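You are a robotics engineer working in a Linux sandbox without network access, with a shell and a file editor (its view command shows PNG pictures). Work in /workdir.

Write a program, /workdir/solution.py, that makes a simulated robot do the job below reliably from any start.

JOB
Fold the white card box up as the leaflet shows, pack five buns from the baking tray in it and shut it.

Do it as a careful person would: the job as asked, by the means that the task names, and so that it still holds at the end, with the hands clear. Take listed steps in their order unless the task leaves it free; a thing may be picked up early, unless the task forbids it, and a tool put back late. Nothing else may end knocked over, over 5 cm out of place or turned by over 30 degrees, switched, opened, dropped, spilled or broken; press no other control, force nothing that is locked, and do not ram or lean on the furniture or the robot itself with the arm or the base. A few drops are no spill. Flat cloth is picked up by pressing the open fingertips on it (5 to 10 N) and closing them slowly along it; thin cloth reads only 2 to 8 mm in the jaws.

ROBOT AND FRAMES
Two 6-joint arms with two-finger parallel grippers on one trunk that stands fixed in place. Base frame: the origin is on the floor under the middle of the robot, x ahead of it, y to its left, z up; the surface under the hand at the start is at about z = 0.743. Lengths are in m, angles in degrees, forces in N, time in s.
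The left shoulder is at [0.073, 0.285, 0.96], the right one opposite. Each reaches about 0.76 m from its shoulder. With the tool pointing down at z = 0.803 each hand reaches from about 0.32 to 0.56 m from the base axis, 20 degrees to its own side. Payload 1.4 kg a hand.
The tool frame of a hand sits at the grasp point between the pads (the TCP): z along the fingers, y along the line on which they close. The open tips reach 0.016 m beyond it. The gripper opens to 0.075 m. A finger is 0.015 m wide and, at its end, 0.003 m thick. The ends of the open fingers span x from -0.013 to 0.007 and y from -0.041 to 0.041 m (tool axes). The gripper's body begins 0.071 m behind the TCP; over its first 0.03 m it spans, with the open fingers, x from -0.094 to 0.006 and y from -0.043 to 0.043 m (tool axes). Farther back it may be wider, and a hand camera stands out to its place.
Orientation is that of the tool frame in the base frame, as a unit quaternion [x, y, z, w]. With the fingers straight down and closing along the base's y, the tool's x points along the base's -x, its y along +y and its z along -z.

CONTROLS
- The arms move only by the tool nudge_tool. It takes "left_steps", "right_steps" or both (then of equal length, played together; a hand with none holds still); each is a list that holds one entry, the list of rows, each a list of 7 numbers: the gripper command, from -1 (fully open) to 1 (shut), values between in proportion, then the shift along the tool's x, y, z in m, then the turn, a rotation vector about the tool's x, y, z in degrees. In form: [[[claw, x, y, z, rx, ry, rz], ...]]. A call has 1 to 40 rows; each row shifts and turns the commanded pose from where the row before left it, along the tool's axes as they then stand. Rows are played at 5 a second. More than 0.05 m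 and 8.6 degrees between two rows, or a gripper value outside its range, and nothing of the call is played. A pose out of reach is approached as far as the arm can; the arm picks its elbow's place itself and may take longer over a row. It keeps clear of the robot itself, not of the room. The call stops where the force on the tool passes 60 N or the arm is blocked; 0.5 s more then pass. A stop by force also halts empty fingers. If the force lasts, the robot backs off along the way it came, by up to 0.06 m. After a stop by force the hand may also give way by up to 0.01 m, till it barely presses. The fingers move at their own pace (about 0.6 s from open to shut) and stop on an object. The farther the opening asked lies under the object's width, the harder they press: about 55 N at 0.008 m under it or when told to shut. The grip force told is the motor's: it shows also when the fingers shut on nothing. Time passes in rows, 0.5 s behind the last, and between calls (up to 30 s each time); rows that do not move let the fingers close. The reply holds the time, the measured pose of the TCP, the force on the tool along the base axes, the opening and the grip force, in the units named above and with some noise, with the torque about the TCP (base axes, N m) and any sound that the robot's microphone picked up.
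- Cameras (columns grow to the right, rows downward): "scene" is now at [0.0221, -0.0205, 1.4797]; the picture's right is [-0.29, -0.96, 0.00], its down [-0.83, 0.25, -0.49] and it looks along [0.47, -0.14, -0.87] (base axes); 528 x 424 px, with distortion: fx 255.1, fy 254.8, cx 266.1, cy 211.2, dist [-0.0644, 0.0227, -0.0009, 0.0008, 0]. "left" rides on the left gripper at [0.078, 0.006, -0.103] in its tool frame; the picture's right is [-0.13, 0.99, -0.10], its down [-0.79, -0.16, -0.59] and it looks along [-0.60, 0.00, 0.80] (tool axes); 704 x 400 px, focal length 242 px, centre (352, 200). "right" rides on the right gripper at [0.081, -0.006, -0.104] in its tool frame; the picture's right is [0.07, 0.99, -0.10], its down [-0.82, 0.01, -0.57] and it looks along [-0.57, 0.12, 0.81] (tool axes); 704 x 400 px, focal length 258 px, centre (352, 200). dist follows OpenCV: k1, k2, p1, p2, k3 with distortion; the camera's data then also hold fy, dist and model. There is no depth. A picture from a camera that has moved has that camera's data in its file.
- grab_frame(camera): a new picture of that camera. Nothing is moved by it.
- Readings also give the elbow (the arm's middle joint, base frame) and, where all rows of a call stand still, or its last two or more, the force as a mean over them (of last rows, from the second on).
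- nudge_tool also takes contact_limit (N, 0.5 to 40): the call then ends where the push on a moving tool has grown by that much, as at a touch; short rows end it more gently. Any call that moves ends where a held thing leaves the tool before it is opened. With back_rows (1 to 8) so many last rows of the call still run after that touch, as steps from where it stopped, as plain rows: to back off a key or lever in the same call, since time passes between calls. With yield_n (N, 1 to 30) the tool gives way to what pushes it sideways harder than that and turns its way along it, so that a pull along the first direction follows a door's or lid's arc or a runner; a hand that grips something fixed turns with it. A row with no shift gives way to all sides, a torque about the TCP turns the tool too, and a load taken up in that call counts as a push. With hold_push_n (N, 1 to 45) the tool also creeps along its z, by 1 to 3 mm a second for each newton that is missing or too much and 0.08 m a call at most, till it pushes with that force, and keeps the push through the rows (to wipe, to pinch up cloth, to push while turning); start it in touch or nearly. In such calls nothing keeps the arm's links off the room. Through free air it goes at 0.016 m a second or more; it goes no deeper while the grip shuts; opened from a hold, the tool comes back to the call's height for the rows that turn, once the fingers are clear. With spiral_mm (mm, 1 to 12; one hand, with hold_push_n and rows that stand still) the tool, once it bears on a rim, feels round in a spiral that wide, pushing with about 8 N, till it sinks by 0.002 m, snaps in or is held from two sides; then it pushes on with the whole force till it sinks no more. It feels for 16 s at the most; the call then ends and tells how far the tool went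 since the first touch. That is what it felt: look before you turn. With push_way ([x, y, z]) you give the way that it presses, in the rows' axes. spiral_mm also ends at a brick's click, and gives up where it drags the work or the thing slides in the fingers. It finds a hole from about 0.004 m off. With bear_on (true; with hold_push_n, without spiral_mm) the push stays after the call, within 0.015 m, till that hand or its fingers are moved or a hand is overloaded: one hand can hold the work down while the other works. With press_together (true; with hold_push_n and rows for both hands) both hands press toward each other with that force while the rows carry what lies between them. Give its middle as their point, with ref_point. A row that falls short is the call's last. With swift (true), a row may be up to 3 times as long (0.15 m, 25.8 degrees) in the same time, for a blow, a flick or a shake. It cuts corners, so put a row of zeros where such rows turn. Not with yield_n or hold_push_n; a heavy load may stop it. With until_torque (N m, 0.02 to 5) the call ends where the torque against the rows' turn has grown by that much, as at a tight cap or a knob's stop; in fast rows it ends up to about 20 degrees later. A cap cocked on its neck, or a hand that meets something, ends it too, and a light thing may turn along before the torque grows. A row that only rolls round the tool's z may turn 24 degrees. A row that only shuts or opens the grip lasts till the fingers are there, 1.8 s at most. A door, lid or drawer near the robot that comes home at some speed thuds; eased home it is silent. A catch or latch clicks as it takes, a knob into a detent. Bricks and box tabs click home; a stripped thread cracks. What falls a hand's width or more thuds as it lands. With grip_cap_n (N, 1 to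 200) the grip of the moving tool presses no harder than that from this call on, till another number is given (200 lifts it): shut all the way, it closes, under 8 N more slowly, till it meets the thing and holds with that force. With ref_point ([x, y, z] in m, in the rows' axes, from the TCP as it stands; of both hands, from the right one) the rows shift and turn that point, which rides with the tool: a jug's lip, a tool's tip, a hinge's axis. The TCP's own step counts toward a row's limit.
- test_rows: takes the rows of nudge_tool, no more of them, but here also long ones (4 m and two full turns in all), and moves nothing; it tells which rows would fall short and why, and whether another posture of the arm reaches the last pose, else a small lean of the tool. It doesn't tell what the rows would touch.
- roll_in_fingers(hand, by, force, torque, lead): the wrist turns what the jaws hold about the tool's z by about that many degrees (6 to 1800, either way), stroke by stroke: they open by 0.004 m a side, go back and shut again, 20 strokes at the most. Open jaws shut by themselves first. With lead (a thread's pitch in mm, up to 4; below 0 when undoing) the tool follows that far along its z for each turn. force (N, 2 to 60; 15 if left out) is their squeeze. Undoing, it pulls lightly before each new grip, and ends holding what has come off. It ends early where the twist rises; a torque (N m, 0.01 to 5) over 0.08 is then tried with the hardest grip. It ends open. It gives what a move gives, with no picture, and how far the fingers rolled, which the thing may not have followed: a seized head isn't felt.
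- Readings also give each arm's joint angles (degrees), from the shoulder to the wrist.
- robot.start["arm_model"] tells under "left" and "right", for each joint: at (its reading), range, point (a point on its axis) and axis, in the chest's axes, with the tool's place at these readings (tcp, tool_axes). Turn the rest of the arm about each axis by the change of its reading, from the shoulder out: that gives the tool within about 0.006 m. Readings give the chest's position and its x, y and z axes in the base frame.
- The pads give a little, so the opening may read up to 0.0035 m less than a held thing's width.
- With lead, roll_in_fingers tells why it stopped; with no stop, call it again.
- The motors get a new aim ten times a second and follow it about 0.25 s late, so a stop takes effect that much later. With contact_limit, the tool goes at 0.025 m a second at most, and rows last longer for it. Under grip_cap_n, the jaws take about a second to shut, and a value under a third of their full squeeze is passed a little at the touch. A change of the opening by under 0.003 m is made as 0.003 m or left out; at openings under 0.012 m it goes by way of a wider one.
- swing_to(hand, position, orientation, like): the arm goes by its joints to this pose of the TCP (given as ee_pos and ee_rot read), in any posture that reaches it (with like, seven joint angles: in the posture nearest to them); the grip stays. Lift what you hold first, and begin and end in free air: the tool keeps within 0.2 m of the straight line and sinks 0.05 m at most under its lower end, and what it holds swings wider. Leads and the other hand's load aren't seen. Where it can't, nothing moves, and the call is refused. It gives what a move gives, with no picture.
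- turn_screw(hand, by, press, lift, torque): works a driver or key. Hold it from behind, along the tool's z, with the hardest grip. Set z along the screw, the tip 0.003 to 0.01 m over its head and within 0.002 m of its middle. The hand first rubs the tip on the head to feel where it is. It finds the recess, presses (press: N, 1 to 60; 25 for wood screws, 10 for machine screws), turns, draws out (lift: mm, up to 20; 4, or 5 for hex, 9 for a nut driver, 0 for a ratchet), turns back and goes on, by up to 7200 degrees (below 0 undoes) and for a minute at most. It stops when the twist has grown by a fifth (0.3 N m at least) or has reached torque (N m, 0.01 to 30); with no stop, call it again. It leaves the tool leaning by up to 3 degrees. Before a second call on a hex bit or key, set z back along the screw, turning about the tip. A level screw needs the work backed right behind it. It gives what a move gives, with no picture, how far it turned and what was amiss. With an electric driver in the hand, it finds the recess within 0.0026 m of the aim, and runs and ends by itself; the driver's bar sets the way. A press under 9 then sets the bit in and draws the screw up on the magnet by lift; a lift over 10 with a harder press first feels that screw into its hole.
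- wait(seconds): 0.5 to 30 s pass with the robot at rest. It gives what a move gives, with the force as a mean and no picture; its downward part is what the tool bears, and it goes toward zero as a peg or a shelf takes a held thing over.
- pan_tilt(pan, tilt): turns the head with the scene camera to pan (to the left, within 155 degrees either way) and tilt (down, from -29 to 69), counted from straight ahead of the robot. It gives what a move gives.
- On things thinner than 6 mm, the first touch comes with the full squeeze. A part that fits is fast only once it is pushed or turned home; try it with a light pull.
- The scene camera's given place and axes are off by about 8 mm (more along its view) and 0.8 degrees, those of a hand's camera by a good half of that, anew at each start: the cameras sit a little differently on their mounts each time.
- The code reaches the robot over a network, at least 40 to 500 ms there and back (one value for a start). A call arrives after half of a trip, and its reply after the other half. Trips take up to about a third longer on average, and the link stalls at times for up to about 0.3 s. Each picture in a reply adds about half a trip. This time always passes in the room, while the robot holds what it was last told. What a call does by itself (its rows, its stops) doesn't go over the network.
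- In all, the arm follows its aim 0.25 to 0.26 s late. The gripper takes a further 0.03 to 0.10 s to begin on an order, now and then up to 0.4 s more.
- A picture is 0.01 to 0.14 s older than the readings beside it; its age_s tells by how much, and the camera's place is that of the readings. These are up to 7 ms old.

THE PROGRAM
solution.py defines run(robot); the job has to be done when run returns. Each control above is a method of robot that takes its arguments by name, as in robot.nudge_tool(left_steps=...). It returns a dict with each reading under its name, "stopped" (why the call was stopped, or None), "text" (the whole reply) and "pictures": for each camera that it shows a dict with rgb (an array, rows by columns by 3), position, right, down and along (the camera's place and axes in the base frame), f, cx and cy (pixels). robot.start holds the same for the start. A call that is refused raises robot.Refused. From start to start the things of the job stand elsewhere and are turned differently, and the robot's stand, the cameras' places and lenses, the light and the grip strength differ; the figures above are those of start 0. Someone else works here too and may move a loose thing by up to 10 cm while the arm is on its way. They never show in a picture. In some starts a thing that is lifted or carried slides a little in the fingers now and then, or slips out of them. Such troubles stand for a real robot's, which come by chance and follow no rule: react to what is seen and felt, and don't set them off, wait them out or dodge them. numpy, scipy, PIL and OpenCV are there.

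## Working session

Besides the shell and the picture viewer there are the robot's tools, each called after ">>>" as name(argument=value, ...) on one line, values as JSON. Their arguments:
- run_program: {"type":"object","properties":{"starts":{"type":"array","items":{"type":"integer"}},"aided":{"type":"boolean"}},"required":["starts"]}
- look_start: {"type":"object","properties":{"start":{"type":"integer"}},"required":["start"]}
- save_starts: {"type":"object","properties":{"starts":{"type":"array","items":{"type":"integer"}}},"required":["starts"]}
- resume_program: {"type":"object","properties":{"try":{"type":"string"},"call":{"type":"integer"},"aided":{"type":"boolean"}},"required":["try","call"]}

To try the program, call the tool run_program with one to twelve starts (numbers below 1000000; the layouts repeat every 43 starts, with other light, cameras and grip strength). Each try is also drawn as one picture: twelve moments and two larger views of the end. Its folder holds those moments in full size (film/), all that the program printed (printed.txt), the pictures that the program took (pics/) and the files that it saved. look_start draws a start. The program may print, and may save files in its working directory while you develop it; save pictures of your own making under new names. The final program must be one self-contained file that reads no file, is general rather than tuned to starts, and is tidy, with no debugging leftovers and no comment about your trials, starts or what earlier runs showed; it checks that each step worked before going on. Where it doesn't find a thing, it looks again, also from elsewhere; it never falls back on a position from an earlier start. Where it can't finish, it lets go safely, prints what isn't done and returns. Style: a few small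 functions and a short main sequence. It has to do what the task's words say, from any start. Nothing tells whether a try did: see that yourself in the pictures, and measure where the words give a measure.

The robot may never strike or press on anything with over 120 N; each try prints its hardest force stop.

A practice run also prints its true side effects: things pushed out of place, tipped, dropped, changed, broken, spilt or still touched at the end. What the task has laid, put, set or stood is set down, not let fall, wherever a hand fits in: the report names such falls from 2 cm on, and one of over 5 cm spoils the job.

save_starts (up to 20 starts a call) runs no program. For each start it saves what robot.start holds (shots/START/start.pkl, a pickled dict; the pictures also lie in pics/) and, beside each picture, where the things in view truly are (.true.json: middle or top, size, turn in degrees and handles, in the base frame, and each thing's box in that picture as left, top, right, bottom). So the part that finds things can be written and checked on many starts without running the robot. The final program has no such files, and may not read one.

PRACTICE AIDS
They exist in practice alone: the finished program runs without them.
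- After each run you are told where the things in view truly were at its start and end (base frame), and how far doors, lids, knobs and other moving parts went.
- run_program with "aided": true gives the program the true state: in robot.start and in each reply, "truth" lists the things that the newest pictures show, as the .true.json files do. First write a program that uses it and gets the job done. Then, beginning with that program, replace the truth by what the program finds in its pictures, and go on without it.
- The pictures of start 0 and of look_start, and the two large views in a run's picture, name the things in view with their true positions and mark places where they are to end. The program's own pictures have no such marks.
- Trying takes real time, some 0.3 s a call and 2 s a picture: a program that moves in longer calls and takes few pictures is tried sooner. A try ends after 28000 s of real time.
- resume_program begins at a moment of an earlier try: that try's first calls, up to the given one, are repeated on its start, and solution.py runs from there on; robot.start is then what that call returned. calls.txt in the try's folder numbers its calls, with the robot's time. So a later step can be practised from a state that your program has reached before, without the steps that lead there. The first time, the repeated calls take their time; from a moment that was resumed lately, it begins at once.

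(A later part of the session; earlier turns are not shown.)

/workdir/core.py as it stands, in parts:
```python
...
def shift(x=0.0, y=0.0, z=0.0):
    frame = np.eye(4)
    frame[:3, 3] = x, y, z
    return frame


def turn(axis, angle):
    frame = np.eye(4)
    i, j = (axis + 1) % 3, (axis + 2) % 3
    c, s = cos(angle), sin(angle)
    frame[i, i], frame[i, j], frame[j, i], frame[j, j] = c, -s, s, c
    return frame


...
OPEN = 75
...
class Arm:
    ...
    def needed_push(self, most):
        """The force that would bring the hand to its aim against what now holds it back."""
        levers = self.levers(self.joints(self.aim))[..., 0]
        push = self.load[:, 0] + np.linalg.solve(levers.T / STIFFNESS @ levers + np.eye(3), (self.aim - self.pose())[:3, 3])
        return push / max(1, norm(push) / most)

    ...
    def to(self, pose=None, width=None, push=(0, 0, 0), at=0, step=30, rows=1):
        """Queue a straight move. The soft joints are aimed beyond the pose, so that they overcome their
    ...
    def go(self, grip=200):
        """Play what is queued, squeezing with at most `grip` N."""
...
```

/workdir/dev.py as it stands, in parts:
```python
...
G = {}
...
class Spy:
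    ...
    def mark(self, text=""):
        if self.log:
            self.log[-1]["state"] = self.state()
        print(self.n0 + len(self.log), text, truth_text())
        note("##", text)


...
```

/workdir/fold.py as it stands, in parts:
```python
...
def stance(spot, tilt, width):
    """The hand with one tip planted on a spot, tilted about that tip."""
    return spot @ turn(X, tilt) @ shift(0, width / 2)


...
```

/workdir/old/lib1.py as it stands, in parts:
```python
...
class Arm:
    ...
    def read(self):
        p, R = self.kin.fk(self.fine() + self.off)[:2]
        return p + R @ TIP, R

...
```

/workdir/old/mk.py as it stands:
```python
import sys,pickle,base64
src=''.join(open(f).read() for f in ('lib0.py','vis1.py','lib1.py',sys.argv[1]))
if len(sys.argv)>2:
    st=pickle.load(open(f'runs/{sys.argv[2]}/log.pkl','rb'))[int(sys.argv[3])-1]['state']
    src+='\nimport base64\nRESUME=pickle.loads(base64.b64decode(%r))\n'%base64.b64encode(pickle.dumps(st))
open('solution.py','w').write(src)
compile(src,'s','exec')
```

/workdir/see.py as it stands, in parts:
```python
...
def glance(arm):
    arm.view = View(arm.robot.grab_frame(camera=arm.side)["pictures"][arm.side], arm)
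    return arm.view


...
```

```bash
cd /workdir && cat fold.py; cat dev.py; cat mk.py; cat e13.py; cat e17.py; cat e18.py; cat brief.sh; cat ov.py; cat crop.py; cat show.py
```

```text
# ---------------------------------------------------------------- folding

def park(arm):
    side = np.sign(arm.foot[Y, 3])
    arm.travel(shift(250, 500 * side, 960) @ turn(Z, 40 * side), 930).go()


def leans(*angles, rolls=(0, 180)):
    """Turns of the hand about its closing line, either way round, that keep the camera high."""
    ways = [turn(Y, angle) @ turn(Z, roll) for angle in angles for roll in rolls]
    return [way for way in ways if way[Z, X] < sin(26)]


def stance(spot, tilt, width):
    """The hand with one tip planted on a spot, tilted about that tip."""
    return spot @ turn(X, tilt) @ shift(0, width / 2)


# The stages of a stroke on a new crease and on a broken one: tilt, press (N), grip (N).
BITE = [(-2.5, 45, 22), (7, 45, 22), (16, 42, 22), (24, 30, 13), (32, 22, 9)]
BEND = [(0, 25, 8), (14, 25, 8), (24, 25, 8), (32, 22, 8)]


def lever(arm, box, name, along, way, goal):
    """One stroke: plant a tip inside the crease, catch the panel's edge with the other finger and tilt."""
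    start = box.angles[name]
    overhang = max(carry(inv(box.crease(name)), box.corners(part))[:, Y].max() for part in carried_by(name) if "ear" not in part)
    inside = min(67 - overhang, 32 if name == "inner wall" else depth(name) - 3)
    shut = 40 if start < 30 else 2 + inside * sin(goal) / sin(goal - 32)
    stages = BITE if start < 8 else BEND

    def hand(tilt, width):
        return stance(box.crease(name) @ shift(along, -inside, 1.5), tilt, width) @ way

    def move(tilt, press, width, claw, rows=1):
        return arm.to(hand(tilt, width), claw, (0, 0, -press), -way[Y, Y] * width / 2, rows=rows)

    tilt, press, grip = stages[0]
    approach(arm, box, shift(z=25) @ hand(tilt, OPEN))
    arm.to(shift(z=8) @ hand(tilt, OPEN)).to(hand(tilt, OPEN), step=4)
    move(tilt, press, OPEN, OPEN).go(grip)
    for tilt, press, grip in stages:
        move(tilt, press, min(67, arm.opening()), 52 if grip > 10 else shut, rows=3).go(grip)
    move(tilt, press, arm.opening(), shut, rows=3).go(grip)
    width = arm.opening()
    move(tilt, press, width, shut, rows=14)
    for part in (0.25, 0.5, 0.75, 1):
        opened = width + (OPEN - width) * min(1, 1.5 * part)
        move(tilt * (1 - 0.8 * part), press, opened, opened)
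    arm.to().to(shift(z=15) @ arm.aim).to().go(grip)


def crease(arm, box, name, along, goal, enough):
    """Lever a panel up to `goal` degrees, stroke by stroke, till it springs back no further than `enough`."""
    spot = box.crease(name) @ shift(along, -25, 1.5)
    way = arm.handiest([stance(spot, -3, OPEN), stance(spot, 0, OPEN) @ shift(z=80), stance(spot, 32, OPEN), stance(spot, 32, 20)], leans(0, 10, -10, 20, -20)) @ turn(Y, -5) @ shift(-15)
    for _ in range(8):
        lever(arm, box, name, along, way, goal)
        look(arm, box, carried_by(name) if "side" in name and box.angles[name] > 30 else [name])
        if box.angles[name] > enough:
            return
    raise Failed(f"the {name} would not fold")


def slide(arm, box, goal):
    """Take the box by a raised side and slide it to the goal."""
    holds = [inv(box.pose) @ box.panel(name) @ shift(along, 32) @ turn(X, -90) @ turn(X, (90 - box.angles[name]) / 2) @ way
             for way in leans(0, 15, -15) for along in (0, 45, -45) for name in ("left side", "right side") if box.angles[name] > 55]
    hold = arm.handiest([box.pose, goal, shift(z=50) @ box.pose, shift(z=50) @ goal], holds)
    arm.travel(box.pose @ hold, box.level(80), 30).to(width=0, rows=4).go(30)
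    start, way = box.pose, twist(inv(box.pose) @ goal)
    for part in np.linspace(0, 1, 5):
        arm.to(start @ untwist(way * part) @ shift(z=1) @ hold, step=15)
    arm.to().to(width=30, rows=3).to(arm.aim @ shift(z=45)).to(width=OPEN, rows=2).go(30)
    box.pose = goal
    look(arm, box)


def pin(arm, box, spots, press=15):
    """Hold the box down with both tips, at the first of these spots that comes easily."""
    spot = box.pose @ arm.handiest([box.pose, shift(z=70) @ box.pose], spots)
    arm.travel(shift(z=14) @ spot, box.level(70), 0).to(spot, step=4).to(push=(0, 0, -press)).go(30)


def fold_ear(arm, box, name, peak=145, enough=68):
    """Take an ear by its faces and roll it in about its crease, well past square."""
    side, up = PANELS[name][0], np.sign(PANELS[name][2][1][0])

    def hold(angle, stand=85):
        posed = Box(box.pose)
        posed.angles.update({side: stand, name: angle})
        spot = carry(posed.panel(name), [33 * up, 36, 0])
        posed.angles[side] = 85
        return shift(*spot - posed.panel(name)[:3, 3]) @ posed.panel(name) @ turn(Y, 90 * up)

    def farthest(way):
        return next((angle - 5 for angle in range(int(start), peak, 5) if arm.ease([hold(angle) @ way]) < 2), peak)

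    for _ in range(4):
        start, stand = box.angles[name], box.angles[side]
        way = max(turn(Z, 90), turn(Z, -90), key=farthest)
        end = farthest(way)
        arm.travel(hold(start, stand) @ way, box.level(75), 34).to(width=0, rows=5).go(40)
        for angle in [*np.linspace(start, end, 20), *[end] * 18, *np.linspace(end, 0.6 * end, 8)]:
            arm.to(hold(angle) @ way)
        arm.to(hold(angle, stand + 3) @ way).to(width=25, rows=3).to(shift(z=40) @ arm.aim).go(40)
        box.angles[name] = angle
        look(arm, box, [name])
        if box.angles[name] > enough:
            return
    raise Failed(f"the {name} would not fold")


def roll_front(arm, box):
    """Raise the front wall with the outer finger, and turn the inner wall down over the ears with the other."""
    path = [(-57 * cos(a) + 20 * cos(max(a, 55)) - 2, 57 * sin(a) - 20 * sin(max(a, 55)), 35, OPEN) for a in np.linspace(box.angles["front wall"], 86, 6)]
    path += [(-5, 37, 35, OPEN), (-5, 38, 35, 60), (-5, 38, 35, 46), (-5, 38, 26, 39), (-4, 37, 15, 35), (-4, 35, 7, 32), (-3, 30, 4, 29), (-3, 24, 2, 25), (-3, 20, 0, 20), (-3, 18, 0, 14), (-2, 18, 0, 9), (-2, 18, 0, 9)]

    def hand(y, z, tilt, width):
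        return stance(box.pose @ shift(0, y - 96.5, z), tilt, width)

    way = arm.handiest([hand(*step) for step in path], leans(0, -10, -20, -30))
    note("way", twist(way), arm.ease([hand(*p) @ way for p in path]))
    approach(arm, box, hand(*path[0]) @ shift(0, -10, 55) @ way, 110)
    arm.to(hand(*path[0]) @ shift(0, -8) @ way).go()
    for step in path:
        arm.to(hand(*step) @ way, step[3] if step[3] > 10 else 0, arm.needed_push(20), rows=3).go(40)
        note("     push", arm.load[:, 0])
        glance(arm)


import pickle, base64, traceback
np.set_printoptions(precision=1, suppress=True, linewidth=170)
RESUME = None
G = {}
SHORT = {"left side": "Ls", "right side": "Rs", "left front ear": "LF", "right front ear": "RF", "left back ear": "LB", "right back ear": "RB", "front wall": "fw", "wall top": "wt", "inner wall": "iw", "back wall": "bw", "lid": "lid", "left lid wing": "Lw", "right lid wing": "Rw", "lid flap": "fl"}
LONG = {v: k for k, v in SHORT.items()}
TRUE = {}


def note(*a):
    with open("notes.txt", "a") as f:
        print(*a, file=f)


def take_truth(r):
    for t in r.get("truth", []):
        if t["name"].startswith("white card box"):
            TRUE[t["name"][15:]] = t
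    TRUE["now"] = {t["name"][15:] for t in r.get("truth", [])}


def true_box():
    c = np.array(TRUE[""]["centre"]) * 1000
    a = TRUE[""]["yaw"]
    piv = {"front wall": -90, "back wall": 90, "left side": 180, "right side": 0}
    ds = [np.angle(complex(*(np.array(TRUE[k]["pivot"]) * 1000 - c)[:2]) * np.exp(-1j * np.radians(a + v))) for k, v in piv.items() if k in TRUE["now"]]
    box = Box(shift(*c) @ turn(Z, a + np.degrees(np.mean(ds + [0]))))
    for k in SHORT:
        if k in TRUE:
            box.angles[k] = TRUE[k]["now"]
    return box


def truth_text():
    if "" not in TRUE:
        return ""
    t = TRUE[""]
    out = f"box {' '.join(str(round(v * 1000)) for v in t['centre'])} {t['yaw']:.0f}" + (f" tilt {t['tilt']}" if t["tilt"] else "")
    return out + "".join(f" {s}{'' if k in TRUE['now'] else '?'}{TRUE[k]['now']:.0f}" for k, s in SHORT.items() if k in TRUE and abs(TRUE[k]["now"]) > 1.5)


class Spy:
    def __init__(self, robot):
        self.real, self.start, self.Refused, self.log = robot, dict(robot.start), robot.Refused, []
        self.n0, self.told = 0, []
        if RESUME:
            self.start = dict(RESUME["start"], **robot.start)
            TRUE.update(RESUME["true"])
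            self.n0 = RESUME["n"]
        self.last = self.start
        take_truth(robot.start)

    def state(self):
        out = {k: {n: v for n, v in o.__dict__.items() if n not in ("robot", "queue", "reply", "view")} for k, o in G.items()}
        return pickle.dumps(dict(out, n=self.n0 + len(self.log), true=TRUE, start={k: v for k, v in dict(self.start, **self.last).items() if k not in ("pictures", "truth")}))

    def __getattr__(self, name):
        def call(**kw):
            r = getattr(self.real, name)(**kw)
            if name == "test_rows":
                if "every row is in reach" not in r["text"]:
                    note("   TEST", r["text"][:260].replace("\n", " "))
                self.log.append(dict(self.last, call=name, pictures={}))
                self.log[-1]["state"] = self.state()
                return r
            take_truth(r) if "truth" in r else 0
            self.log.append(dict(r, call=name))
            words = [self.n0 + len(self.log), name[:4]]
            if "left_ee_pos" in r:
                self.last = r
            else:
                self.log[-1] = dict(self.last, **self.log[-1])
            for side in ("left", "right"):
                if side + "_steps" in kw and name == "nudge_tool" and side in G:
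                    a = G[side]
                    a.reply = r
                    B = G["box"].pose
                    p, g = inv(B) @ a.pose(), inv(B) @ a.aim
                    words[1:] = [f"{r['t']:.0f}s", side[0], np.round(p[:3, 3]).astype(int), "err", np.round(np.r_[(p - g)[:3, 3], twist(p @ inv(g))[3:]]).astype(int), f"w {a.opening():.1f}/{a.width:.0f}"]
            extra = [l for l in r.get("text", "").split("\n") if not l.startswith(("t:", "left_", "right_", "chest", "head", "left joints", "right joints"))]
            if name != "grab_frame":
                now = truth_text().split()
                note(*words, "|", *now[1:5] * (now[:5] != self.told[:5]), *[w for w in now[5:] if w not in self.told and "?" not in w], *extra)
                self.told = [w.replace("?", "") for w in now]
            self.log[-1]["state"] = self.state()
            return r
        return call

    def mark(self, text=""):
        if self.log:
            self.log[-1]["state"] = self.state()
        print(self.n0 + len(self.log), text, truth_text())
        note("##", text)


def run(robot):
    spy = Spy(robot)
    G["left"], G["right"] = Arm(spy, "left"), Arm(spy, "right")
    G["box"] = Box(np.eye(4))
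    if RESUME:
        for k in G:
            G[k].__dict__.update({n: v for n, v in RESUME[k].items() if n != "load" or v.shape == (3, 2)})
        for k in ("left", "right"):
            glance(G[k])
    try:
        main(spy, G["left"], G["right"])
    except Exception:
        print(traceback.format_exc()[-900:])
    finally:
        pickle.dump(spy.log, open("log.pkl", "wb"))


def watched(f):
    def g(arm, box, *a, **k):
        r = f(arm, box, *a, **k)
        if "" in TRUE:
            t = true_box()
            e = twist(inv(t.pose) @ box.pose)
            note("   ", f.__name__, f"{r:.2f}", "pose err", e[[0, 1, 2, 5]], *[f"{SHORT[n]} {box.angles[n]:.0f}/{t.angles[n]:.0f}" for n in SHORT if abs(box.angles[n] - t.angles[n]) > 2.5], "off", arm.offsets - (arm.usual if f.__name__ != "calibrate" else 0))
        else:
            note("   ", f.__name__, f"{r:.2f}", twist(box.pose)[[0, 1, 2, 5]], *[f"{SHORT[n]}{box.angles[n]:.0f}" for n in SHORT if abs(box.angles[n]) > 2.5])
        arm.robot.log[-1]["state"] = arm.robot.state()
        return r
    return g


look, calibrate, approach = watched(look), watched(calibrate), watched(approach)
import sys,pickle,base64
files=[a for a in sys.argv[1:] if a.endswith('.py')];rest=[a for a in sys.argv[1:] if not a.endswith('.py')]
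src=''.join(open(f).read() for f in ['core.py','see.py']+files[:-1]+['dev.py',files[-1]])
if 'true_calibrate' in open(files[-1]).read(): src+='\nOLD={}\nexec(%r,OLD)\n'%(open('lib0.py').read()+open('vis1.py').read())
if rest:
    log=pickle.load(open(f'runs/{rest[0]}/log.pkl','rb'))
    st=[l['state'] for l in log if pickle.loads(l['state'])['n']==int(rest[1])][0]
    src+='\nRESUME=pickle.loads(base64.b64decode(%r))\n'%base64.b64encode(st)
open('solution.py','w').write(src)
compile(src,'s','exec')


def main(robot, L, R):
    park(L), park(R)
    box = survey(robot, L)
    crease(L, box, "left side", 30, 142, 66)
    slide(L, box, shift(410, 230, box.level(0)))
    crease(L, box, "right side", -30, 142, 66)
    robot.mark("sides")
    L.travel(box.pose @ shift(0, 150, 130) @ turn(Z, -90), 0).go()
    bring_in(R, box, [shift(0, -170, 80) @ turn(Z, 80) @ turn(Y, -15), shift(-110, -120, 130) @ turn(X, 15) @ turn(Z, 20)])
    robot.mark("right in")
    for x, names in ((60, ("left front ear", "left back ear")), (-60, ("right back ear", "right front ear"))):
        pin(R, box, [shift(x, -180, 1.5) @ turn(Z, 75) @ turn(Y, -22) @ shift(5)])
        for name in names:
            look(L, box)
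            fold_ear(L, box, name)
            L.to(width=OPEN, rows=3).go()
            look(L, box, [name])
            robot.mark(name)


def main(robot, L, R):
    box = G["box"]
    crease(L, box, "right side", -30, 160, 81)
    robot.mark("Rs")
    crease(L, box, "left side", 30, 160, 81)
    robot.mark("sides")
    L.travel(box.pose @ shift(0, 150, 130) @ turn(Z, -90), 0).go()
    bring_in(R, box, [shift(0, -170, 70) @ turn(Z, 80) @ turn(Y, -15), shift(-60, -130, 120) @ turn(X, 15) @ turn(Z, 20), shift(30, -160, 120) @ turn(X, 20) @ turn(Z, 140)])
    for x, names in ((65, ("left front ear", "left back ear")), (-65, ("right back ear", "right front ear"))):
        pin(R, box, [shift(x, -183, 1.5) @ turn(Y, -3 if x > 0 else -12) @ turn(X, 23)])
        look(L, box)
        for name in names:
            fold_ear(L, box, name)
    R.to().to(shift(z=60) @ R.aim)
    park(R)
    robot.mark("ears")
    crease(L, box, "inner wall", 0, 165, 78)
    robot.mark("inner")
    crease(L, box, "front wall", 0, 90, 24)
    robot.mark("front")
    slide(L, box, shift(400, 200, box.level(0)) @ turn(Z, -8))
    pin(L, box, [shift(0, 10, 1.5) @ turn(X, -28) @ way for way in leans(0, 10, -10)], 30)
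    robot.mark("pinned")
    roll_front(R, box)
    robot.mark("rolled")
    R.to(width=25, rows=3).to(shift(z=60) @ R.aim).go()
    glance(R)
    robot.mark("off")


def main(robot, L, R):
    box = G["box"]
    roll_front(R, box)
    robot.mark("rolled")
    R.to(width=25, rows=3).to(shift(z=60) @ R.aim).go()
    glance(R)
    robot.mark("off")
python3 show.py $1 ${2:-0} ${3:-9999} | sed 's/^[0-9]* [0-9]*s [lr] .*\] w [0-9.]*\/[0-9]* | *F.*//; s/.*\] w/w/; s/F \[.*\]//; s/|//; s/pose err.*\] \(.*\)off.*/\1/; s/pose err.*//; s/approach/ap/' | grep -v '^ *$' | cut -c1-90 | tr '\n' ';' | sed 's/  */ /g; s/##/\n##/g'; echo
exec(open('off.py').read())
ims=[]
for a in sys.argv[1:]:
    if '_' in a: F={f[0]['n']:f for f in frames(a)};continue
    st,cam,arm,p=F[int(a)];box=restore(st,arm)
    v=View(p,arm)
    if not arm and box.pose[2,3]==0: box=find_blank(v)[0]
    ims.append(draw(v,box,1) if arm else draw(v,box,2)[250:650,150:854])
tile(ims)
import sys,pickle,numpy as np,cv2
r=sys.argv[1];ns=[int(a) for a in sys.argv[3:]];x0,y0,x1,y1,s,cols=map(int,sys.argv[2].split(','))
log=pickle.load(open(f'runs/{r}/log.pkl','rb'))
N={pickle.loads(l['state'])['n']:l for l in log}
ims=[]
for n in ns:
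    p=list(N[n]['pictures'].values())[0]
    im=cv2.resize(np.asarray(p['rgb'])[y0:y1,x0:x1,::-1],None,fx=s,fy=s,interpolation=cv2.INTER_CUBIC)
    cv2.putText(im,str(n),(4,16),0,.5,(0,0,255));ims.append(im)
ims+=[ims[0]*0]*(-len(ims)%cols)
cv2.imwrite('v/a.png',np.vstack([np.hstack(ims[i:i+cols]) for i in range(0,len(ims),cols)]))
import sys,pickle,numpy as np
r=sys.argv[1];a,b=int(sys.argv[2]),int(sys.argv[3])
log=pickle.load(open(f'runs/{r}/log.pkl','rb'))
N={pickle.loads(l['state'])['n']:l for l in log}
on=False
for line in open(f'runs/{r}/notes.txt'):
    w=line.split()
    if w and w[0].isdigit():
        n=int(w[0]);on=a<=n<=b
        if on:
            s={'l':'left','r':'right'}.get(w[2]) if len(w)>2 else None
            print(line.rstrip()[:230],*(['F',np.round(N[n][s+'_force']).astype(int),N[n][s+'_grasp_force']] if s else []))
    elif on: print(line.rstrip()[:200])
```

```bash
cd /workdir && ls runs | tail -8; ls runs/046 runs/046/film; cat runs/046/notes.txt | cut -c1-200; cat off.py; cat j.py
```

```text
039_start7
040_start7
041_start7
042_start7
043_start7
044_start7
045_start7
046_start7
import pickle,sys,time,types
exec(open('core.py').read()+open('see.py').read()+open('dev.py').read())
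def frames(run):
    log=pickle.load(open(f'runs/{run}/log.pkl','rb'))
    for l in log:
        if l['call']=='grab_frame':
            st=pickle.loads(l['state'])
            TRUE.clear();TRUE.update(st['true'])
            cam=list(l['pictures'])[0]
            arm=None
            if cam!='scene':
                arm=Arm(types.SimpleNamespace(start=st['start']),cam)
                arm.state=st[cam]
            yield st,cam,arm,l['pictures'][cam]
def draw(view,box,scale=2):
    im=cv2.resize(view.rgb[...,::-1],None,fx=scale,fy=scale,interpolation=cv2.INTER_CUBIC)
    view.card=view.cardness(box)
    px,ac,sight,like=view.profiles(box,np.linspace(-2,2,9))
    for p,a,s,l in zip(px,ac,sight,like.max(1)):
        if s: cv2.circle(im,tuple(np.int32(np.round(((p+.5)*scale-.5)*16))),20,(0,200,0) if l>.08 else (0,0,255),-1,cv2.LINE_AA,4)
    return im
def restore(st,arm):
    box=Box(np.eye(4));box.__dict__.update(st['box']);box.angles=dict(box.angles)
    if arm: arm.__dict__.update(arm.state)
    return box
def tile(ims,cols=2):
    h,w=max(i.shape[0] for i in ims),max(i.shape[1] for i in ims)
    ims=[np.pad(i,((0,h-i.shape[0]),(0,w-i.shape[1]),(0,0))) for i in ims];ims+=[ims[0]*0]*(-len(ims)%cols)
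    cv2.imwrite('v/a.png',np.vstack([np.hstack(ims[i:i+cols]) for i in range(0,len(ims),cols)]))
import sys,pickle,numpy as np
for a in sys.argv[1:]:
    if '_' in a:
        N={pickle.loads(l['state'])['n']:l for l in pickle.load(open(f'runs/{a}/log.pkl','rb'))};print(a);continue
    s='right' if a[0]=='r' else 'left'
    l=N[int(a.strip('r'))]
    print(a,l[s+'_joint angles'],l[s+'_force'],l[s+'_ft_torque'],l[s+'_gripper_width'],l[s+'_grasp_force'])ls: cannot access 'runs/046': No such file or directory
ls: cannot access 'runs/046/film': No such file or directory
cat: runs/046/notes.txt: No such file or directory
```

View /workdir/start0/pics/000_scene.png

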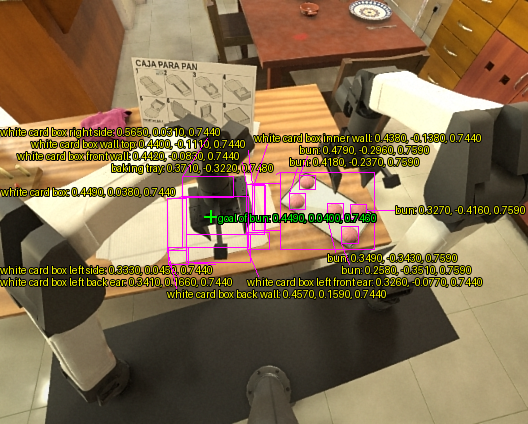

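```bash
cd /workdir && ls runs/046_start7 runs/046_start7/film; cat runs/046_start7/notes.txt | cut -c1-200
```

```text
runs/046_start7:
calls.txt
film
film.png
log.pkl
notes.txt
pics
printed.txt
solution.py

runs/046_start7/film:
00_178s.png
01_198s.png
02_221s.png
03_252s.png
04_281s.png
05_318s.png
06_363s.png
07_414s.png
08_461s.png
09_513s.png
10_570s.png
11_633s.png
way [  0.   0.   0.   0. -20.   0.] 7.325215158662196
365 603s r [  -3 -148   71] err [-3  0  3  0  0  0] w 74.7/75 | 401 203 733 -6 Ls85 Rs80 LF82 LB81 RB81 fw25 iw86
    approach 0.41 pose err [-2.3  2.4  0.6 -1.1] LB 86/81 off [0. 0. 0. 0. 0. 0.]
368 605s r [  -1 -113   28] err [-1  2  4  0  0  0] w 74.7/75 | Ls84
370 606s r [   1 -109   28] err [ 1 -1  0  0  0  0] w 74.7/75 |
     push [ 0.5  0.3 -1. ]
373 608s r [  -1 -105   35] err [-1 -3 -4 -1  0  0] w 74.7/75 | fw27
     push [ 0.4  0.6 -1.1]
376 609s r [  -1 -100   43] err [-1 -6 -5 -2  0 -1] w 75.0/75 | fw37
     push [ 0.4  0.7 -0.7]
379 610s r [ -1 -94  49] err [-1 -8 -5 -2  1  0] w 75.0/75 | fw46
     push [ 0.5  1.4 -0.5]
382 612s r [  0 -84  53] err [ 0 -6 -4 -2  0  0] w 75.0/75 | Rs79 LF83 fw56
     push [ 0.9  2.7 -0.7]
385 613s r [  0 -79  53] err [ 0 -8 -5 -2  0 -1] w 75.0/75 | Ls83 LF84 RF82 fw61
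     push [ 1.   3.6 -0.8]
388 614s r [  0 -77  55] err [ 0 -6 -4 -2  0  0] w 75.0/75 | Rs78 LF85 RF83 fw64
     push [ 1.2  5.  -1. ]
391 616s r [ -1 -72  57] err [-1  5  2  1  0  0] w 60.7/60 | Ls82 LF88 RF88 fw84
     push [ 1.4  5.9 -1.2]
394 617s r [ -1 -74  55] err [-1  9  4  1  0  0] w 46.2/46 | 401 204 733 -6 LF90 RF90 fw90
     push [ 1.3  4.9 -0.9]
397 619s r [  0 -77  52] err [0 7 5 1 0 0] w 39.3/39 | LF89 RF89 fw89 iw88
     push [ 1.1  3.3 -0.3]
400 620s r [  1 -76  52] err [ 1  8 11  2 -1  0] w 35.2/35 | LF91 RF90 fw91 wt2 iw90
     push [ 1.2  2.6 -0.7]
403 621s r [  2 -77  51] err [ 2  7 15  2 -1  0] w 32.4/32 | Rs79 RF91 wt3 iw93
     push [ 1.6  2.6 -2.6]
406 623s r [  1 -78  49] err [ 1  7 18  2  0  0] w 29.9/29 | RF90 iw98
     push [ 2.   2.7 -5.4]
409 624s r [  1 -80  47] err [ 1  7 23  2  0  0] w 26.9/25 | Rs80 LF90 fw90 wt2 iw102
     push [ 2.6  3.  -9. ]
412 626s r [  2 -82  46] err [ 2  7 26  2 -1  0] w 22.8/20 | Rs81 wt3 iw107
     push [  3.5   3.4 -13.9]
415 628s r [  2 -85  44] err [ 2  8 26  2 -1  0] w 18.2/14 | Rs82 iw111
     push [  4.3   3.8 -19.2]
418 629s r [  2 -86  44] err [ 2  8 26  2 -1  0] w 15.9/0 | iw114
     push [  4.    3.3 -19.3]
421 630s r [  2 -87  44] err [ 2  7 26  2 -1  0] w 14.0/0 | 401 204 733 -5 Ls83 iw117
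     push [  3.8   2.9 -19.4]
## rolled
424 632s r [  3 -94  83] err [3 0 5 0 0 0] w 25.1/25 | Ls84 LF82 RF83 fw52 iw86
## off
```

```bash
cd /workdir && python3 - <<'E'
s=open('fold.py').read()
a=s.index("    path += [(-5, 37, 35, OPEN)");b=s.index("\n",a)
s=s[:a]+"    path += [(-5, 37, 35, OPEN), (-5, 38, 35, 60), (-5, 38, 35, 48), (-5, 38, 24, 42), (-5, 38, 12, 38), (-5, 36, 4, 36), (-5, 30, 0, 34), (-5, 26, 0, 31), (-5, 24, 0, 28), (-5, 22, 0, 22), (-5, 20, 0, 15), (-5, 20, 0, 9), (-5, 20, 0, 9)]"+s[b:]
s=s.replace("arm.needed_push(20)","arm.needed_push(35)")
open('fold.py','w').write(s)
E
python3 mk.py fold.py e18.py 045_start7 361
```

```text
(no output)
```

>>> resume_program(try="045_start7", call=361, aided=true)

```text
start 7: the program ran to its end; ended at 640 s after 69 calls; force stops 0; side effects: bun box is still touched; picture: runs/047_start7/film.png
truly, at the start (base frame, m): white card box middle [0.414, 0.245, 0.733], turned -1.0 degrees; bun middle [0.472, -0.262, 0.748], turned 77.0 degrees; white card box inside top [0.414, 0.246, 0.734], turned -1.0 degrees; bun middle [0.467, -0.172, 0.748], turned -101.0 degrees; bun middle [0.406, -0.224, 0.748], turned 42.0 degrees; bun middle [0.528, -0.089, 0.748], turned -33.0 degrees; bun middle [0.431, -0.041, 0.748], turned 81.0 degrees; white card box front wall middle [0.412, 0.123, 0.733], turned to -0.0 degrees (shut 90.0, open 0.0); white card box left front ear middle [0.296, 0.124, 0.733], turned to -0.0 degrees (shut 90.0, open 0.0); white card box wall top middle [0.412, 0.096, 0.733], turned to -0.0 degrees (shut 90.0, open 0.0); baking tray middle [0.461, -0.153, 0.736], turned -12.0 degrees; white card box inner wall middle [0.412, 0.068, 0.733], turned to 0.0 degrees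 (shut 90.0, open 0.0); white card box left side middle [0.297, 0.246, 0.733], turned to 0.0 degrees (shut 90.0, open 0.0); white card box right front ear middle [0.528, 0.121, 0.733], turned to -0.0 degrees (shut 90.0, open 0.0); white card box right side middle [0.53, 0.243, 0.733], turned to 0.0 degrees (shut 90.0, open 0.0); white card box back wall middle [0.415, 0.366, 0.733], turned to -0.0 degrees (shut 90.0, open 0.0)
truly, at the end (base frame, m): white card box middle [0.402, 0.204, 0.733], turned -5.0 degrees; bun middle [0.472, -0.262, 0.748], turned 77.0 degrees; white card box inside top [0.402, 0.205, 0.734], turned -5.0 degrees; bun middle [0.467, -0.172, 0.748], turned -101.0 degrees; bun middle [0.406, -0.224, 0.748], turned 42.0 degrees; bun middle [0.528, -0.089, 0.748], turned -33.0 degrees; bun middle [0.431, -0.041, 0.748], turned 81.0 degrees; white card box inner wall middle [0.391, 0.092, 0.792], turned to 86.4 degrees (shut 90.0, open 0.0); white card box wall top middle [0.389, 0.075, 0.774], turned to 1.5 degrees (shut 90.0, open 0.0); white card box front wall middle [0.391, 0.092, 0.752], turned to 51.9 degrees (shut 90.0, open 0.0); white card box left front ear middle [0.328, 0.114, 0.76], turned to 83.1 degrees (shut 90.0, open 0.0); white card box left side middle [0.308, 0.213, 0.757], turned to 84.5 degrees (shut 90.0, open 0.0); white card box right front ear middle [0.458, 0.101, 0.761], turned to 83.4 degrees (shut 90.0, open 0.0); white card box right side middle [0.496, 0.195, 0.757], turned to 81.7 degrees (shut 90.0, open 0.0); white card box left back ear middle [0.345, 0.307, 0.76], turned to 81.2 degrees (shut 90.0, open 0.0); white card box back wall middle [0.413, 0.324, 0.733], turned to 0.0 degrees (shut 90.0, open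 0.0)
truly, parts that move: white card box front wall turns from 90 (shut) to 0 (open) degrees: -0 at the start, -0 to 90.6 on the way, 51.9 at the end; white card box left front ear turns from 90 (shut) to 0 (open) degrees: -0 at the start, -0 to 91.2 on the way, 83.1 at the end; white card box wall top turns from 90 (shut) to 0 (open) degrees: -0 at the start, -0 to 5.4 on the way, 1.5 at the end; white card box inner wall turns from 90 (shut) to 0 (open) degrees: 0 at the start, 0 to 118.9 on the way, 86.4 at the end; white card box left side turns from 90 (shut) to 0 (open) degrees: 0 at the start, 0 to 84.6 on the way, 84.5 at the end; white card box right front ear turns from 90 (shut) to 0 (open) degrees: -0 at the start, -0 to 90.7 on the way, 83.4 at the end; white card box right side turns from 90 (shut) to 0 (open) degrees: 0 at the start, 0 to 83.3 on the way, 81.7 at the end; white card box back wall turns from 90 (shut) to 0 (open) degrees: -0 at the start, -0 to -0 on the way, 0 at the end
427 rolled box 402 204 733 -5 Ls83 Rs83 LF90 RF90 LB81 RB?81 fw90 wt5 iw119
430 off box 402 204 733 -5 Ls84 Rs82 LF83 RF84 LB81 RB?81 fw52 iw87
```

```bash
cd /workdir && python3 show.py 047_start7 388 430 | cut -c1-150; python3 crop.py 047_start7 150,60,550,400,1,4 392 401 404 407 410 416 422 428
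```

```text
390 621s r [  0 -72  58] err [ 0 -1  0 -1  0  0] w 75.0/75 | Ls82 LF88 RF87 fw81 F [-2 -5 -1] 1.0
     push [ 2.4  4.8 -0.3]
393 622s r [ -1 -73  56] err [-1  4  1  0  0  0] w 60.7/60 | LF91 RF91 fw91 F [-1 -1 -1] 1.9
     push [ 2.7  5.1 -0.6]
396 623s r [  0 -78  54] err [0 4 2 1 0 0] w 48.3/48 | 401 204 733 -6 LF90 RF90 fw90 F [ 0  3 -3] 1.2
     push [ 2.4  4.4 -0.2]
399 625s r [  1 -79  52] err [1 4 6 1 0 0] w 42.3/42 | wt2 iw89 F [ 0 -2 -1] 0.8
     push [ 2.   3.8 -0.1]
402 626s r [  1 -79  53] err [ 1  4 11  1 -1  0] w 38.4/38 | Rs79 LF91 fw91 wt3 iw92 F [-3 -5  2] 0.1
     push [ 2.1  3.7 -0.8]
405 627s r [  2 -79  52] err [ 2  4 15  1 -1  0] w 36.6/36 | wt4 iw97 F [-5 -6  5] 4.9
     push [ 2.9  4.  -2.8]
408 629s r [  2 -80  49] err [ 2  4 19  1 -2  0] w 35.2/34 | Rs80 RF91 wt5 iw101 F [ -7 -13  10] 8.0
     push [ 3.7  4.3 -5.4]
411 630s r [  3 -81  48] err [ 3  5 22  1 -2  0] w 32.7/31 | iw103 F [-6 -3 13] 8.4
     push [ 4.9  4.8 -9. ]
414 631s r [  3 -83  46] err [ 3  5 22  0 -2  0] w 29.7/28 | Rs81 iw107 F [ -9 -10  18] 10.3
     push [  6.4   5.4 -13.2]
417 633s r [  3 -85  45] err [ 3  6 23  0 -2  0] w 24.8/22 | Rs82 RF90 iw111 F [-10  -6  22] 14.9
     push [  7.8   6.  -17.3]
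420 635s r [  3 -87  44] err [ 3  7 24  1 -2  0] w 20.5/15 | 402 204 733 -6 LF90 iw115 F [-12  -6  27] 26.1
     push [  9.2   6.5 -21.6]
423 636s r [  3 -88  43] err [ 3  9 23  1 -2  0] w 18.4/0 | Ls83 Rs83 iw117 F [-13  -6  30] 31.4
     push [ 10.7   7.  -26. ]
426 638s r [  2 -91  37] err [ 2  6 17  1 -2  0] w 16.8/0 | 402 204 733 -5 fw90 iw119 F [-14  -7  33] 35.1
     push [ 12.1   7.1 -30.1]
## rolled
429 640s r [  4 -98  82] err [ 4 -1  2  0  0  0] w 24.2/25 | Ls84 Rs82 LF83 RF84 fw52 iw87 F [ 1  2 -1] 0.0
## offTraceback (most recent call last):
  File "/workdir/crop.py", line 7, in <module>
    p=list(N[n]['pictures'].values())[0]
      ~~~~~~~~~~~~~~~~~~~~~~~~~~~~~~~^^^
IndexError: list index out of range
```

View /workdir/v/a.png

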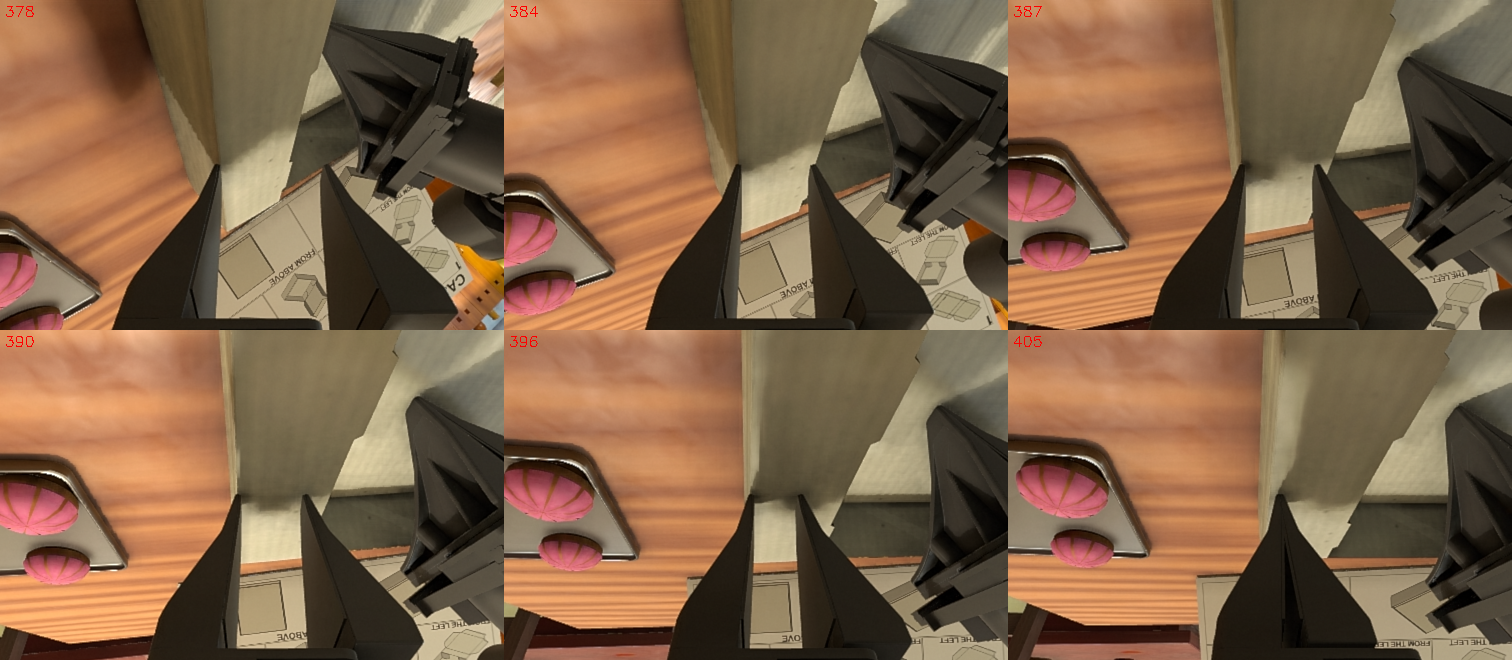

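```bash
cd /workdir && python3 crop.py 047_start7 230,150,480,340,2,3 400 406 412 418 424 427
```

```text
(no output)
```

View /workdir/v/a.png

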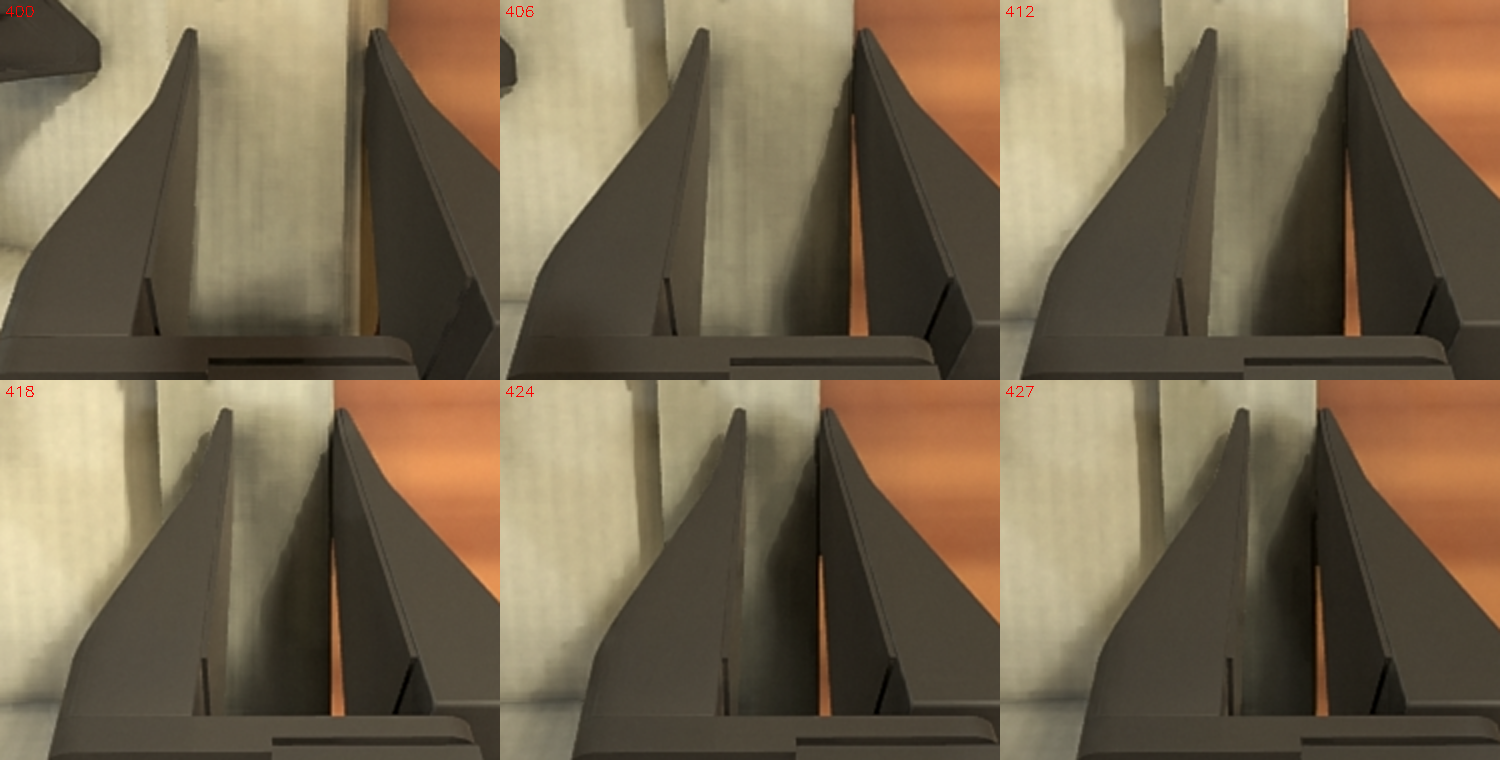

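```bash
cd /workdir && cat > e19.py <<'E'


def main(robot, L, R):
    box = G["box"]
    arm = R
    way = turn(Y, -20)
    def hand(y, z, tilt, width):
        return stance(box.pose @ shift(0, y - 96.5, z), tilt, width) @ way
    for y, z, tilt, w, f in [(-5, 42, 8, 34, 0), (-5, 42, 4, 32, 6), (-5, 40, 0, 32, 12), (-5, 35, 0, 32, 18), (-5, 30, 0, 32, 24), (-5, 25, 0, 32, 30), (-5, 20, 0, 28, 32), (-5, 20, 0, 22, 32), (-5, 20, 0, 14, 32), (-5, 20, 0, 0, 32), (-5, 20, 0, 0, 32)]:
        arm.to(hand(y, z, tilt, max(w, 10)), w, (0, 2, -f), rows=4).go(40)
        glance(arm)
    robot.mark("rolled")
    R.to().to(width=25, rows=3).to(shift(z=60) @ R.aim).go()
    glance(R)
    robot.mark("off")
E
python3 mk.py fold.py e19.py 047_start7 399
```

```text
(no output)
```

>>> resume_program(try="047_start7", call=399, aided=true)

```text
start 7: the program ran to its end; ended at 625 s after 3 calls; force stops 0; side effects: bun box is still touched; bun box front is still touched; bun box inner is still touched; picture: runs/048_start7/film.png
truly, at the start (base frame, m): white card box middle [0.414, 0.245, 0.733], turned -1.0 degrees; bun middle [0.472, -0.262, 0.748], turned 77.0 degrees; white card box inside top [0.414, 0.246, 0.734], turned -1.0 degrees; bun middle [0.467, -0.172, 0.748], turned -101.0 degrees; bun middle [0.406, -0.224, 0.748], turned 42.0 degrees; bun middle [0.528, -0.089, 0.748], turned -33.0 degrees; bun middle [0.431, -0.041, 0.748], turned 81.0 degrees; white card box front wall middle [0.412, 0.123, 0.733], turned to -0.0 degrees (shut 90.0, open 0.0); white card box left front ear middle [0.296, 0.124, 0.733], turned to -0.0 degrees (shut 90.0, open 0.0); white card box wall top middle [0.412, 0.096, 0.733], turned to -0.0 degrees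 (shut 90.0, open 0.0); baking tray middle [0.461, -0.153, 0.736], turned -12.0 degrees; white card box inner wall middle [0.412, 0.068, 0.733], turned to 0.0 degrees (shut 90.0, open 0.0); white card box left side middle [0.297, 0.246, 0.733], turned to 0.0 degrees (shut 90.0, open 0.0); white card box right front ear middle [0.528, 0.121, 0.733], turned to -0.0 degrees (shut 90.0, open 0.0); white card box right side middle [0.53, 0.243, 0.733], turned to 0.0 degrees (shut 90.0, open 0.0); white card box back wall middle [0.415, 0.366, 0.733], turned to -0.0 degrees (shut 90.0, open 0.0)
truly, at the end (base frame, m): white card box middle [0.401, 0.204, 0.733], turned -6.0 degrees; bun middle [0.472, -0.262, 0.748], turned 77.0 degrees; white card box inside top [0.401, 0.205, 0.734], turned -6.0 degrees; bun middle [0.528, -0.089, 0.748], turned -33.0 degrees; bun middle [0.431, -0.041, 0.748], turned 81.0 degrees; white card box inner wall middle [0.394, 0.132, 0.788], turned to 88.6 degrees (shut 90.0, open 0.0); white card box wall top middle [0.392, 0.108, 0.785], turned to 1.7 degrees (shut 90.0, open 0.0); white card box front wall middle [0.392, 0.108, 0.757], turned to 90.5 degrees (shut 90.0, open 0.0); white card box left front ear middle [0.327, 0.117, 0.761], turned to 90.2 degrees (shut 90.0, open 0.0); white card box right front ear middle [0.46, 0.104, 0.763], turned to 90.3 degrees (shut 90.0, open 0.0); white card box left side middle [0.307, 0.213, 0.757], turned to 82.0 degrees (shut 90.0, open 0.0); white card box right side middle [0.498, 0.194, 0.757], turned to 78.0 degrees (shut 90.0, open 0.0); white card box left back ear middle [0.343, 0.307, 0.761], turned to 81.2 degrees (shut 90.0, open 0.0); white card box back wall middle [0.413, 0.324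, 0.733], turned to 0.0 degrees (shut 90.0, open 0.0); white card box right back ear middle [0.48, 0.294, 0.762], turned to 81.3 degrees (shut 90.0, open 0.0); white card box lid middle [0.424, 0.44, 0.733], turned to -0.0 degrees (shut 90.0, open 0.0)
truly, parts that move: white card box front wall turns from 90 (shut) to 0 (open) degrees: -0 at the start, -0 to 90.6 on the way, 90.5 at the end; white card box left front ear turns from 90 (shut) to 0 (open) degrees: -0 at the start, -0 to 91.1 on the way, 90.2 at the end; white card box wall top turns from 90 (shut) to 0 (open) degrees: -0 at the start, -0 to 1.7 on the way, 1.7 at the end; white card box inner wall turns from 90 (shut) to 0 (open) degrees: 0 at the start, 0 to 88.6 on the way, 88.6 at the end; white card box left side turns from 90 (shut) to 0 (open) degrees: 0 at the start, 0 to 84.6 on the way, 82 at the end; white card box right front ear turns from 90 (shut) to 0 (open) degrees: -0 at the start, -0 to 90.7 on the way, 90.3 at the end; white card box right side turns from 90 (shut) to 0 (open) degrees: 0 at the start, 0 to 79.5 on the way, 78 at the end; white card box back wall turns from 90 (shut) to 0 (open) degrees: -0 at the start, -0 to -0 on the way, 0 at the end
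Traceback (most recent call last):
  File "solution.py", line 829, in run
    main(spy, G["left"], G["right"])
    ~~~~^^^^^^^^^^^^^^^^^^^^^^^^^^^^
  File "solution.py", line 860, in main
    arm.to(hand(y, z, tilt, max(w, 10)), w, (0, 2, -f), rows=4).go(40)
    ~~~~~~~~~~~~~~~~~~~~~~~~~~~~~~~~~~~~~~~~~~~~~~~~~~~~~~~~~~~~~~^^^^
  File "solution.py", line 245, in go
    self.fail("has no room for its work")
    ~~~~~~~~~^^^^^^^^^^^^^^^^^^^^^^^^^^^^
  File "solution.py", line 148, in fail
    raise Failed(f"the {self.side} arm {why}")
<run_path>.Failed: the right arm has no room for its work
```

```bash
cd /workdir && python3 show.py 048_start7 388 450 | cut -c1-150
```

```text
(no output)
```

```bash
cd /workdir && cat runs/048_start7/notes.txt | cut -c1-300; python3 mk.py fold.py e19.py 047_start7 400
```

```text
   TEST right hand would fall short: row 14, 15, 16, 17, 18 (row 14: the arm can't take that pose from this posture; short by 0.0 m and 8.0 degrees; another posture of the arm reaches the last pose)
```

```bash
cd /workdir && head -3 runs/047_start7/notes.txt | cut -c1-300; python3 - <<'E'
import pickle,numpy as np
np.set_printoptions(precision=2,suppress=True)
log=pickle.load(open('runs/047_start7/log.pkl','rb'))
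for l in log:
    s=pickle.loads(l['state'])
    if s['n'] in(399,400): print(s['n'],l['call'],s['right']['aim'],s['right']['sent'],l['right_joint angles'])
E
sed -n 396,402p runs/047_start7/calls.txt | cut -c1-100
```

```text
way [  0.    0.    0.  -46.6  -0.  173.9] 5.909811315692679
365 607s r [  78 -231  113] err [ 78 -83  45   3  10 -23] w 74.7/75 | 401 203 733 -6 Ls84 Rs80 LF82 RF80 LB81 RB81 fw25 iw86
367 610s r [  -1 -148   71] err [-1  0  3  0  0  0] w 74.7/75 |
399 nudge_tool [[ -0.84  -0.11  -0.54 389.34]
 [  0.3   -0.91  -0.29 123.87]
 [ -0.46  -0.41   0.79 780.1 ]
 [  0.     0.     0.     1.  ]] [[ -0.85   0.03  -0.52 389.78]
 [  0.32  -0.76  -0.57 160.23]
 [ -0.41  -0.65   0.64 814.07]
 [  0.     0.     0.     1.  ]] [62.5, 45.5, 0.0, 100.1, 0.9, 108.5, -111.1]
400 grab_frame [[ -0.84  -0.11  -0.54 389.34]
 [  0.3   -0.91  -0.29 123.87]
 [ -0.46  -0.41   0.79 780.1 ]
 [  0.     0.     0.     1.  ]] [[ -0.86   0.01  -0.52 390.2 ]
 [  0.25  -0.87  -0.42 160.84]
 [ -0.46  -0.49   0.74 800.76]
 [  0.     0.     0.     1.  ]] [62.5, 45.5, 0.0, 100.1, 0.9, 108.5, -111.1]
396 623.4 s nudge_tool
397 623.4 s grab_frame
398 623.5 s test_rows
399 624.7 s nudge_tool
400 624.7 s grab_frame
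401 624.9 s test_rows
402 626.0 s nudge_tool
```

```bash
cd /workdir && python3 mk.py fold.py e19.py 046_start7 398
```

```text
(no output)
```

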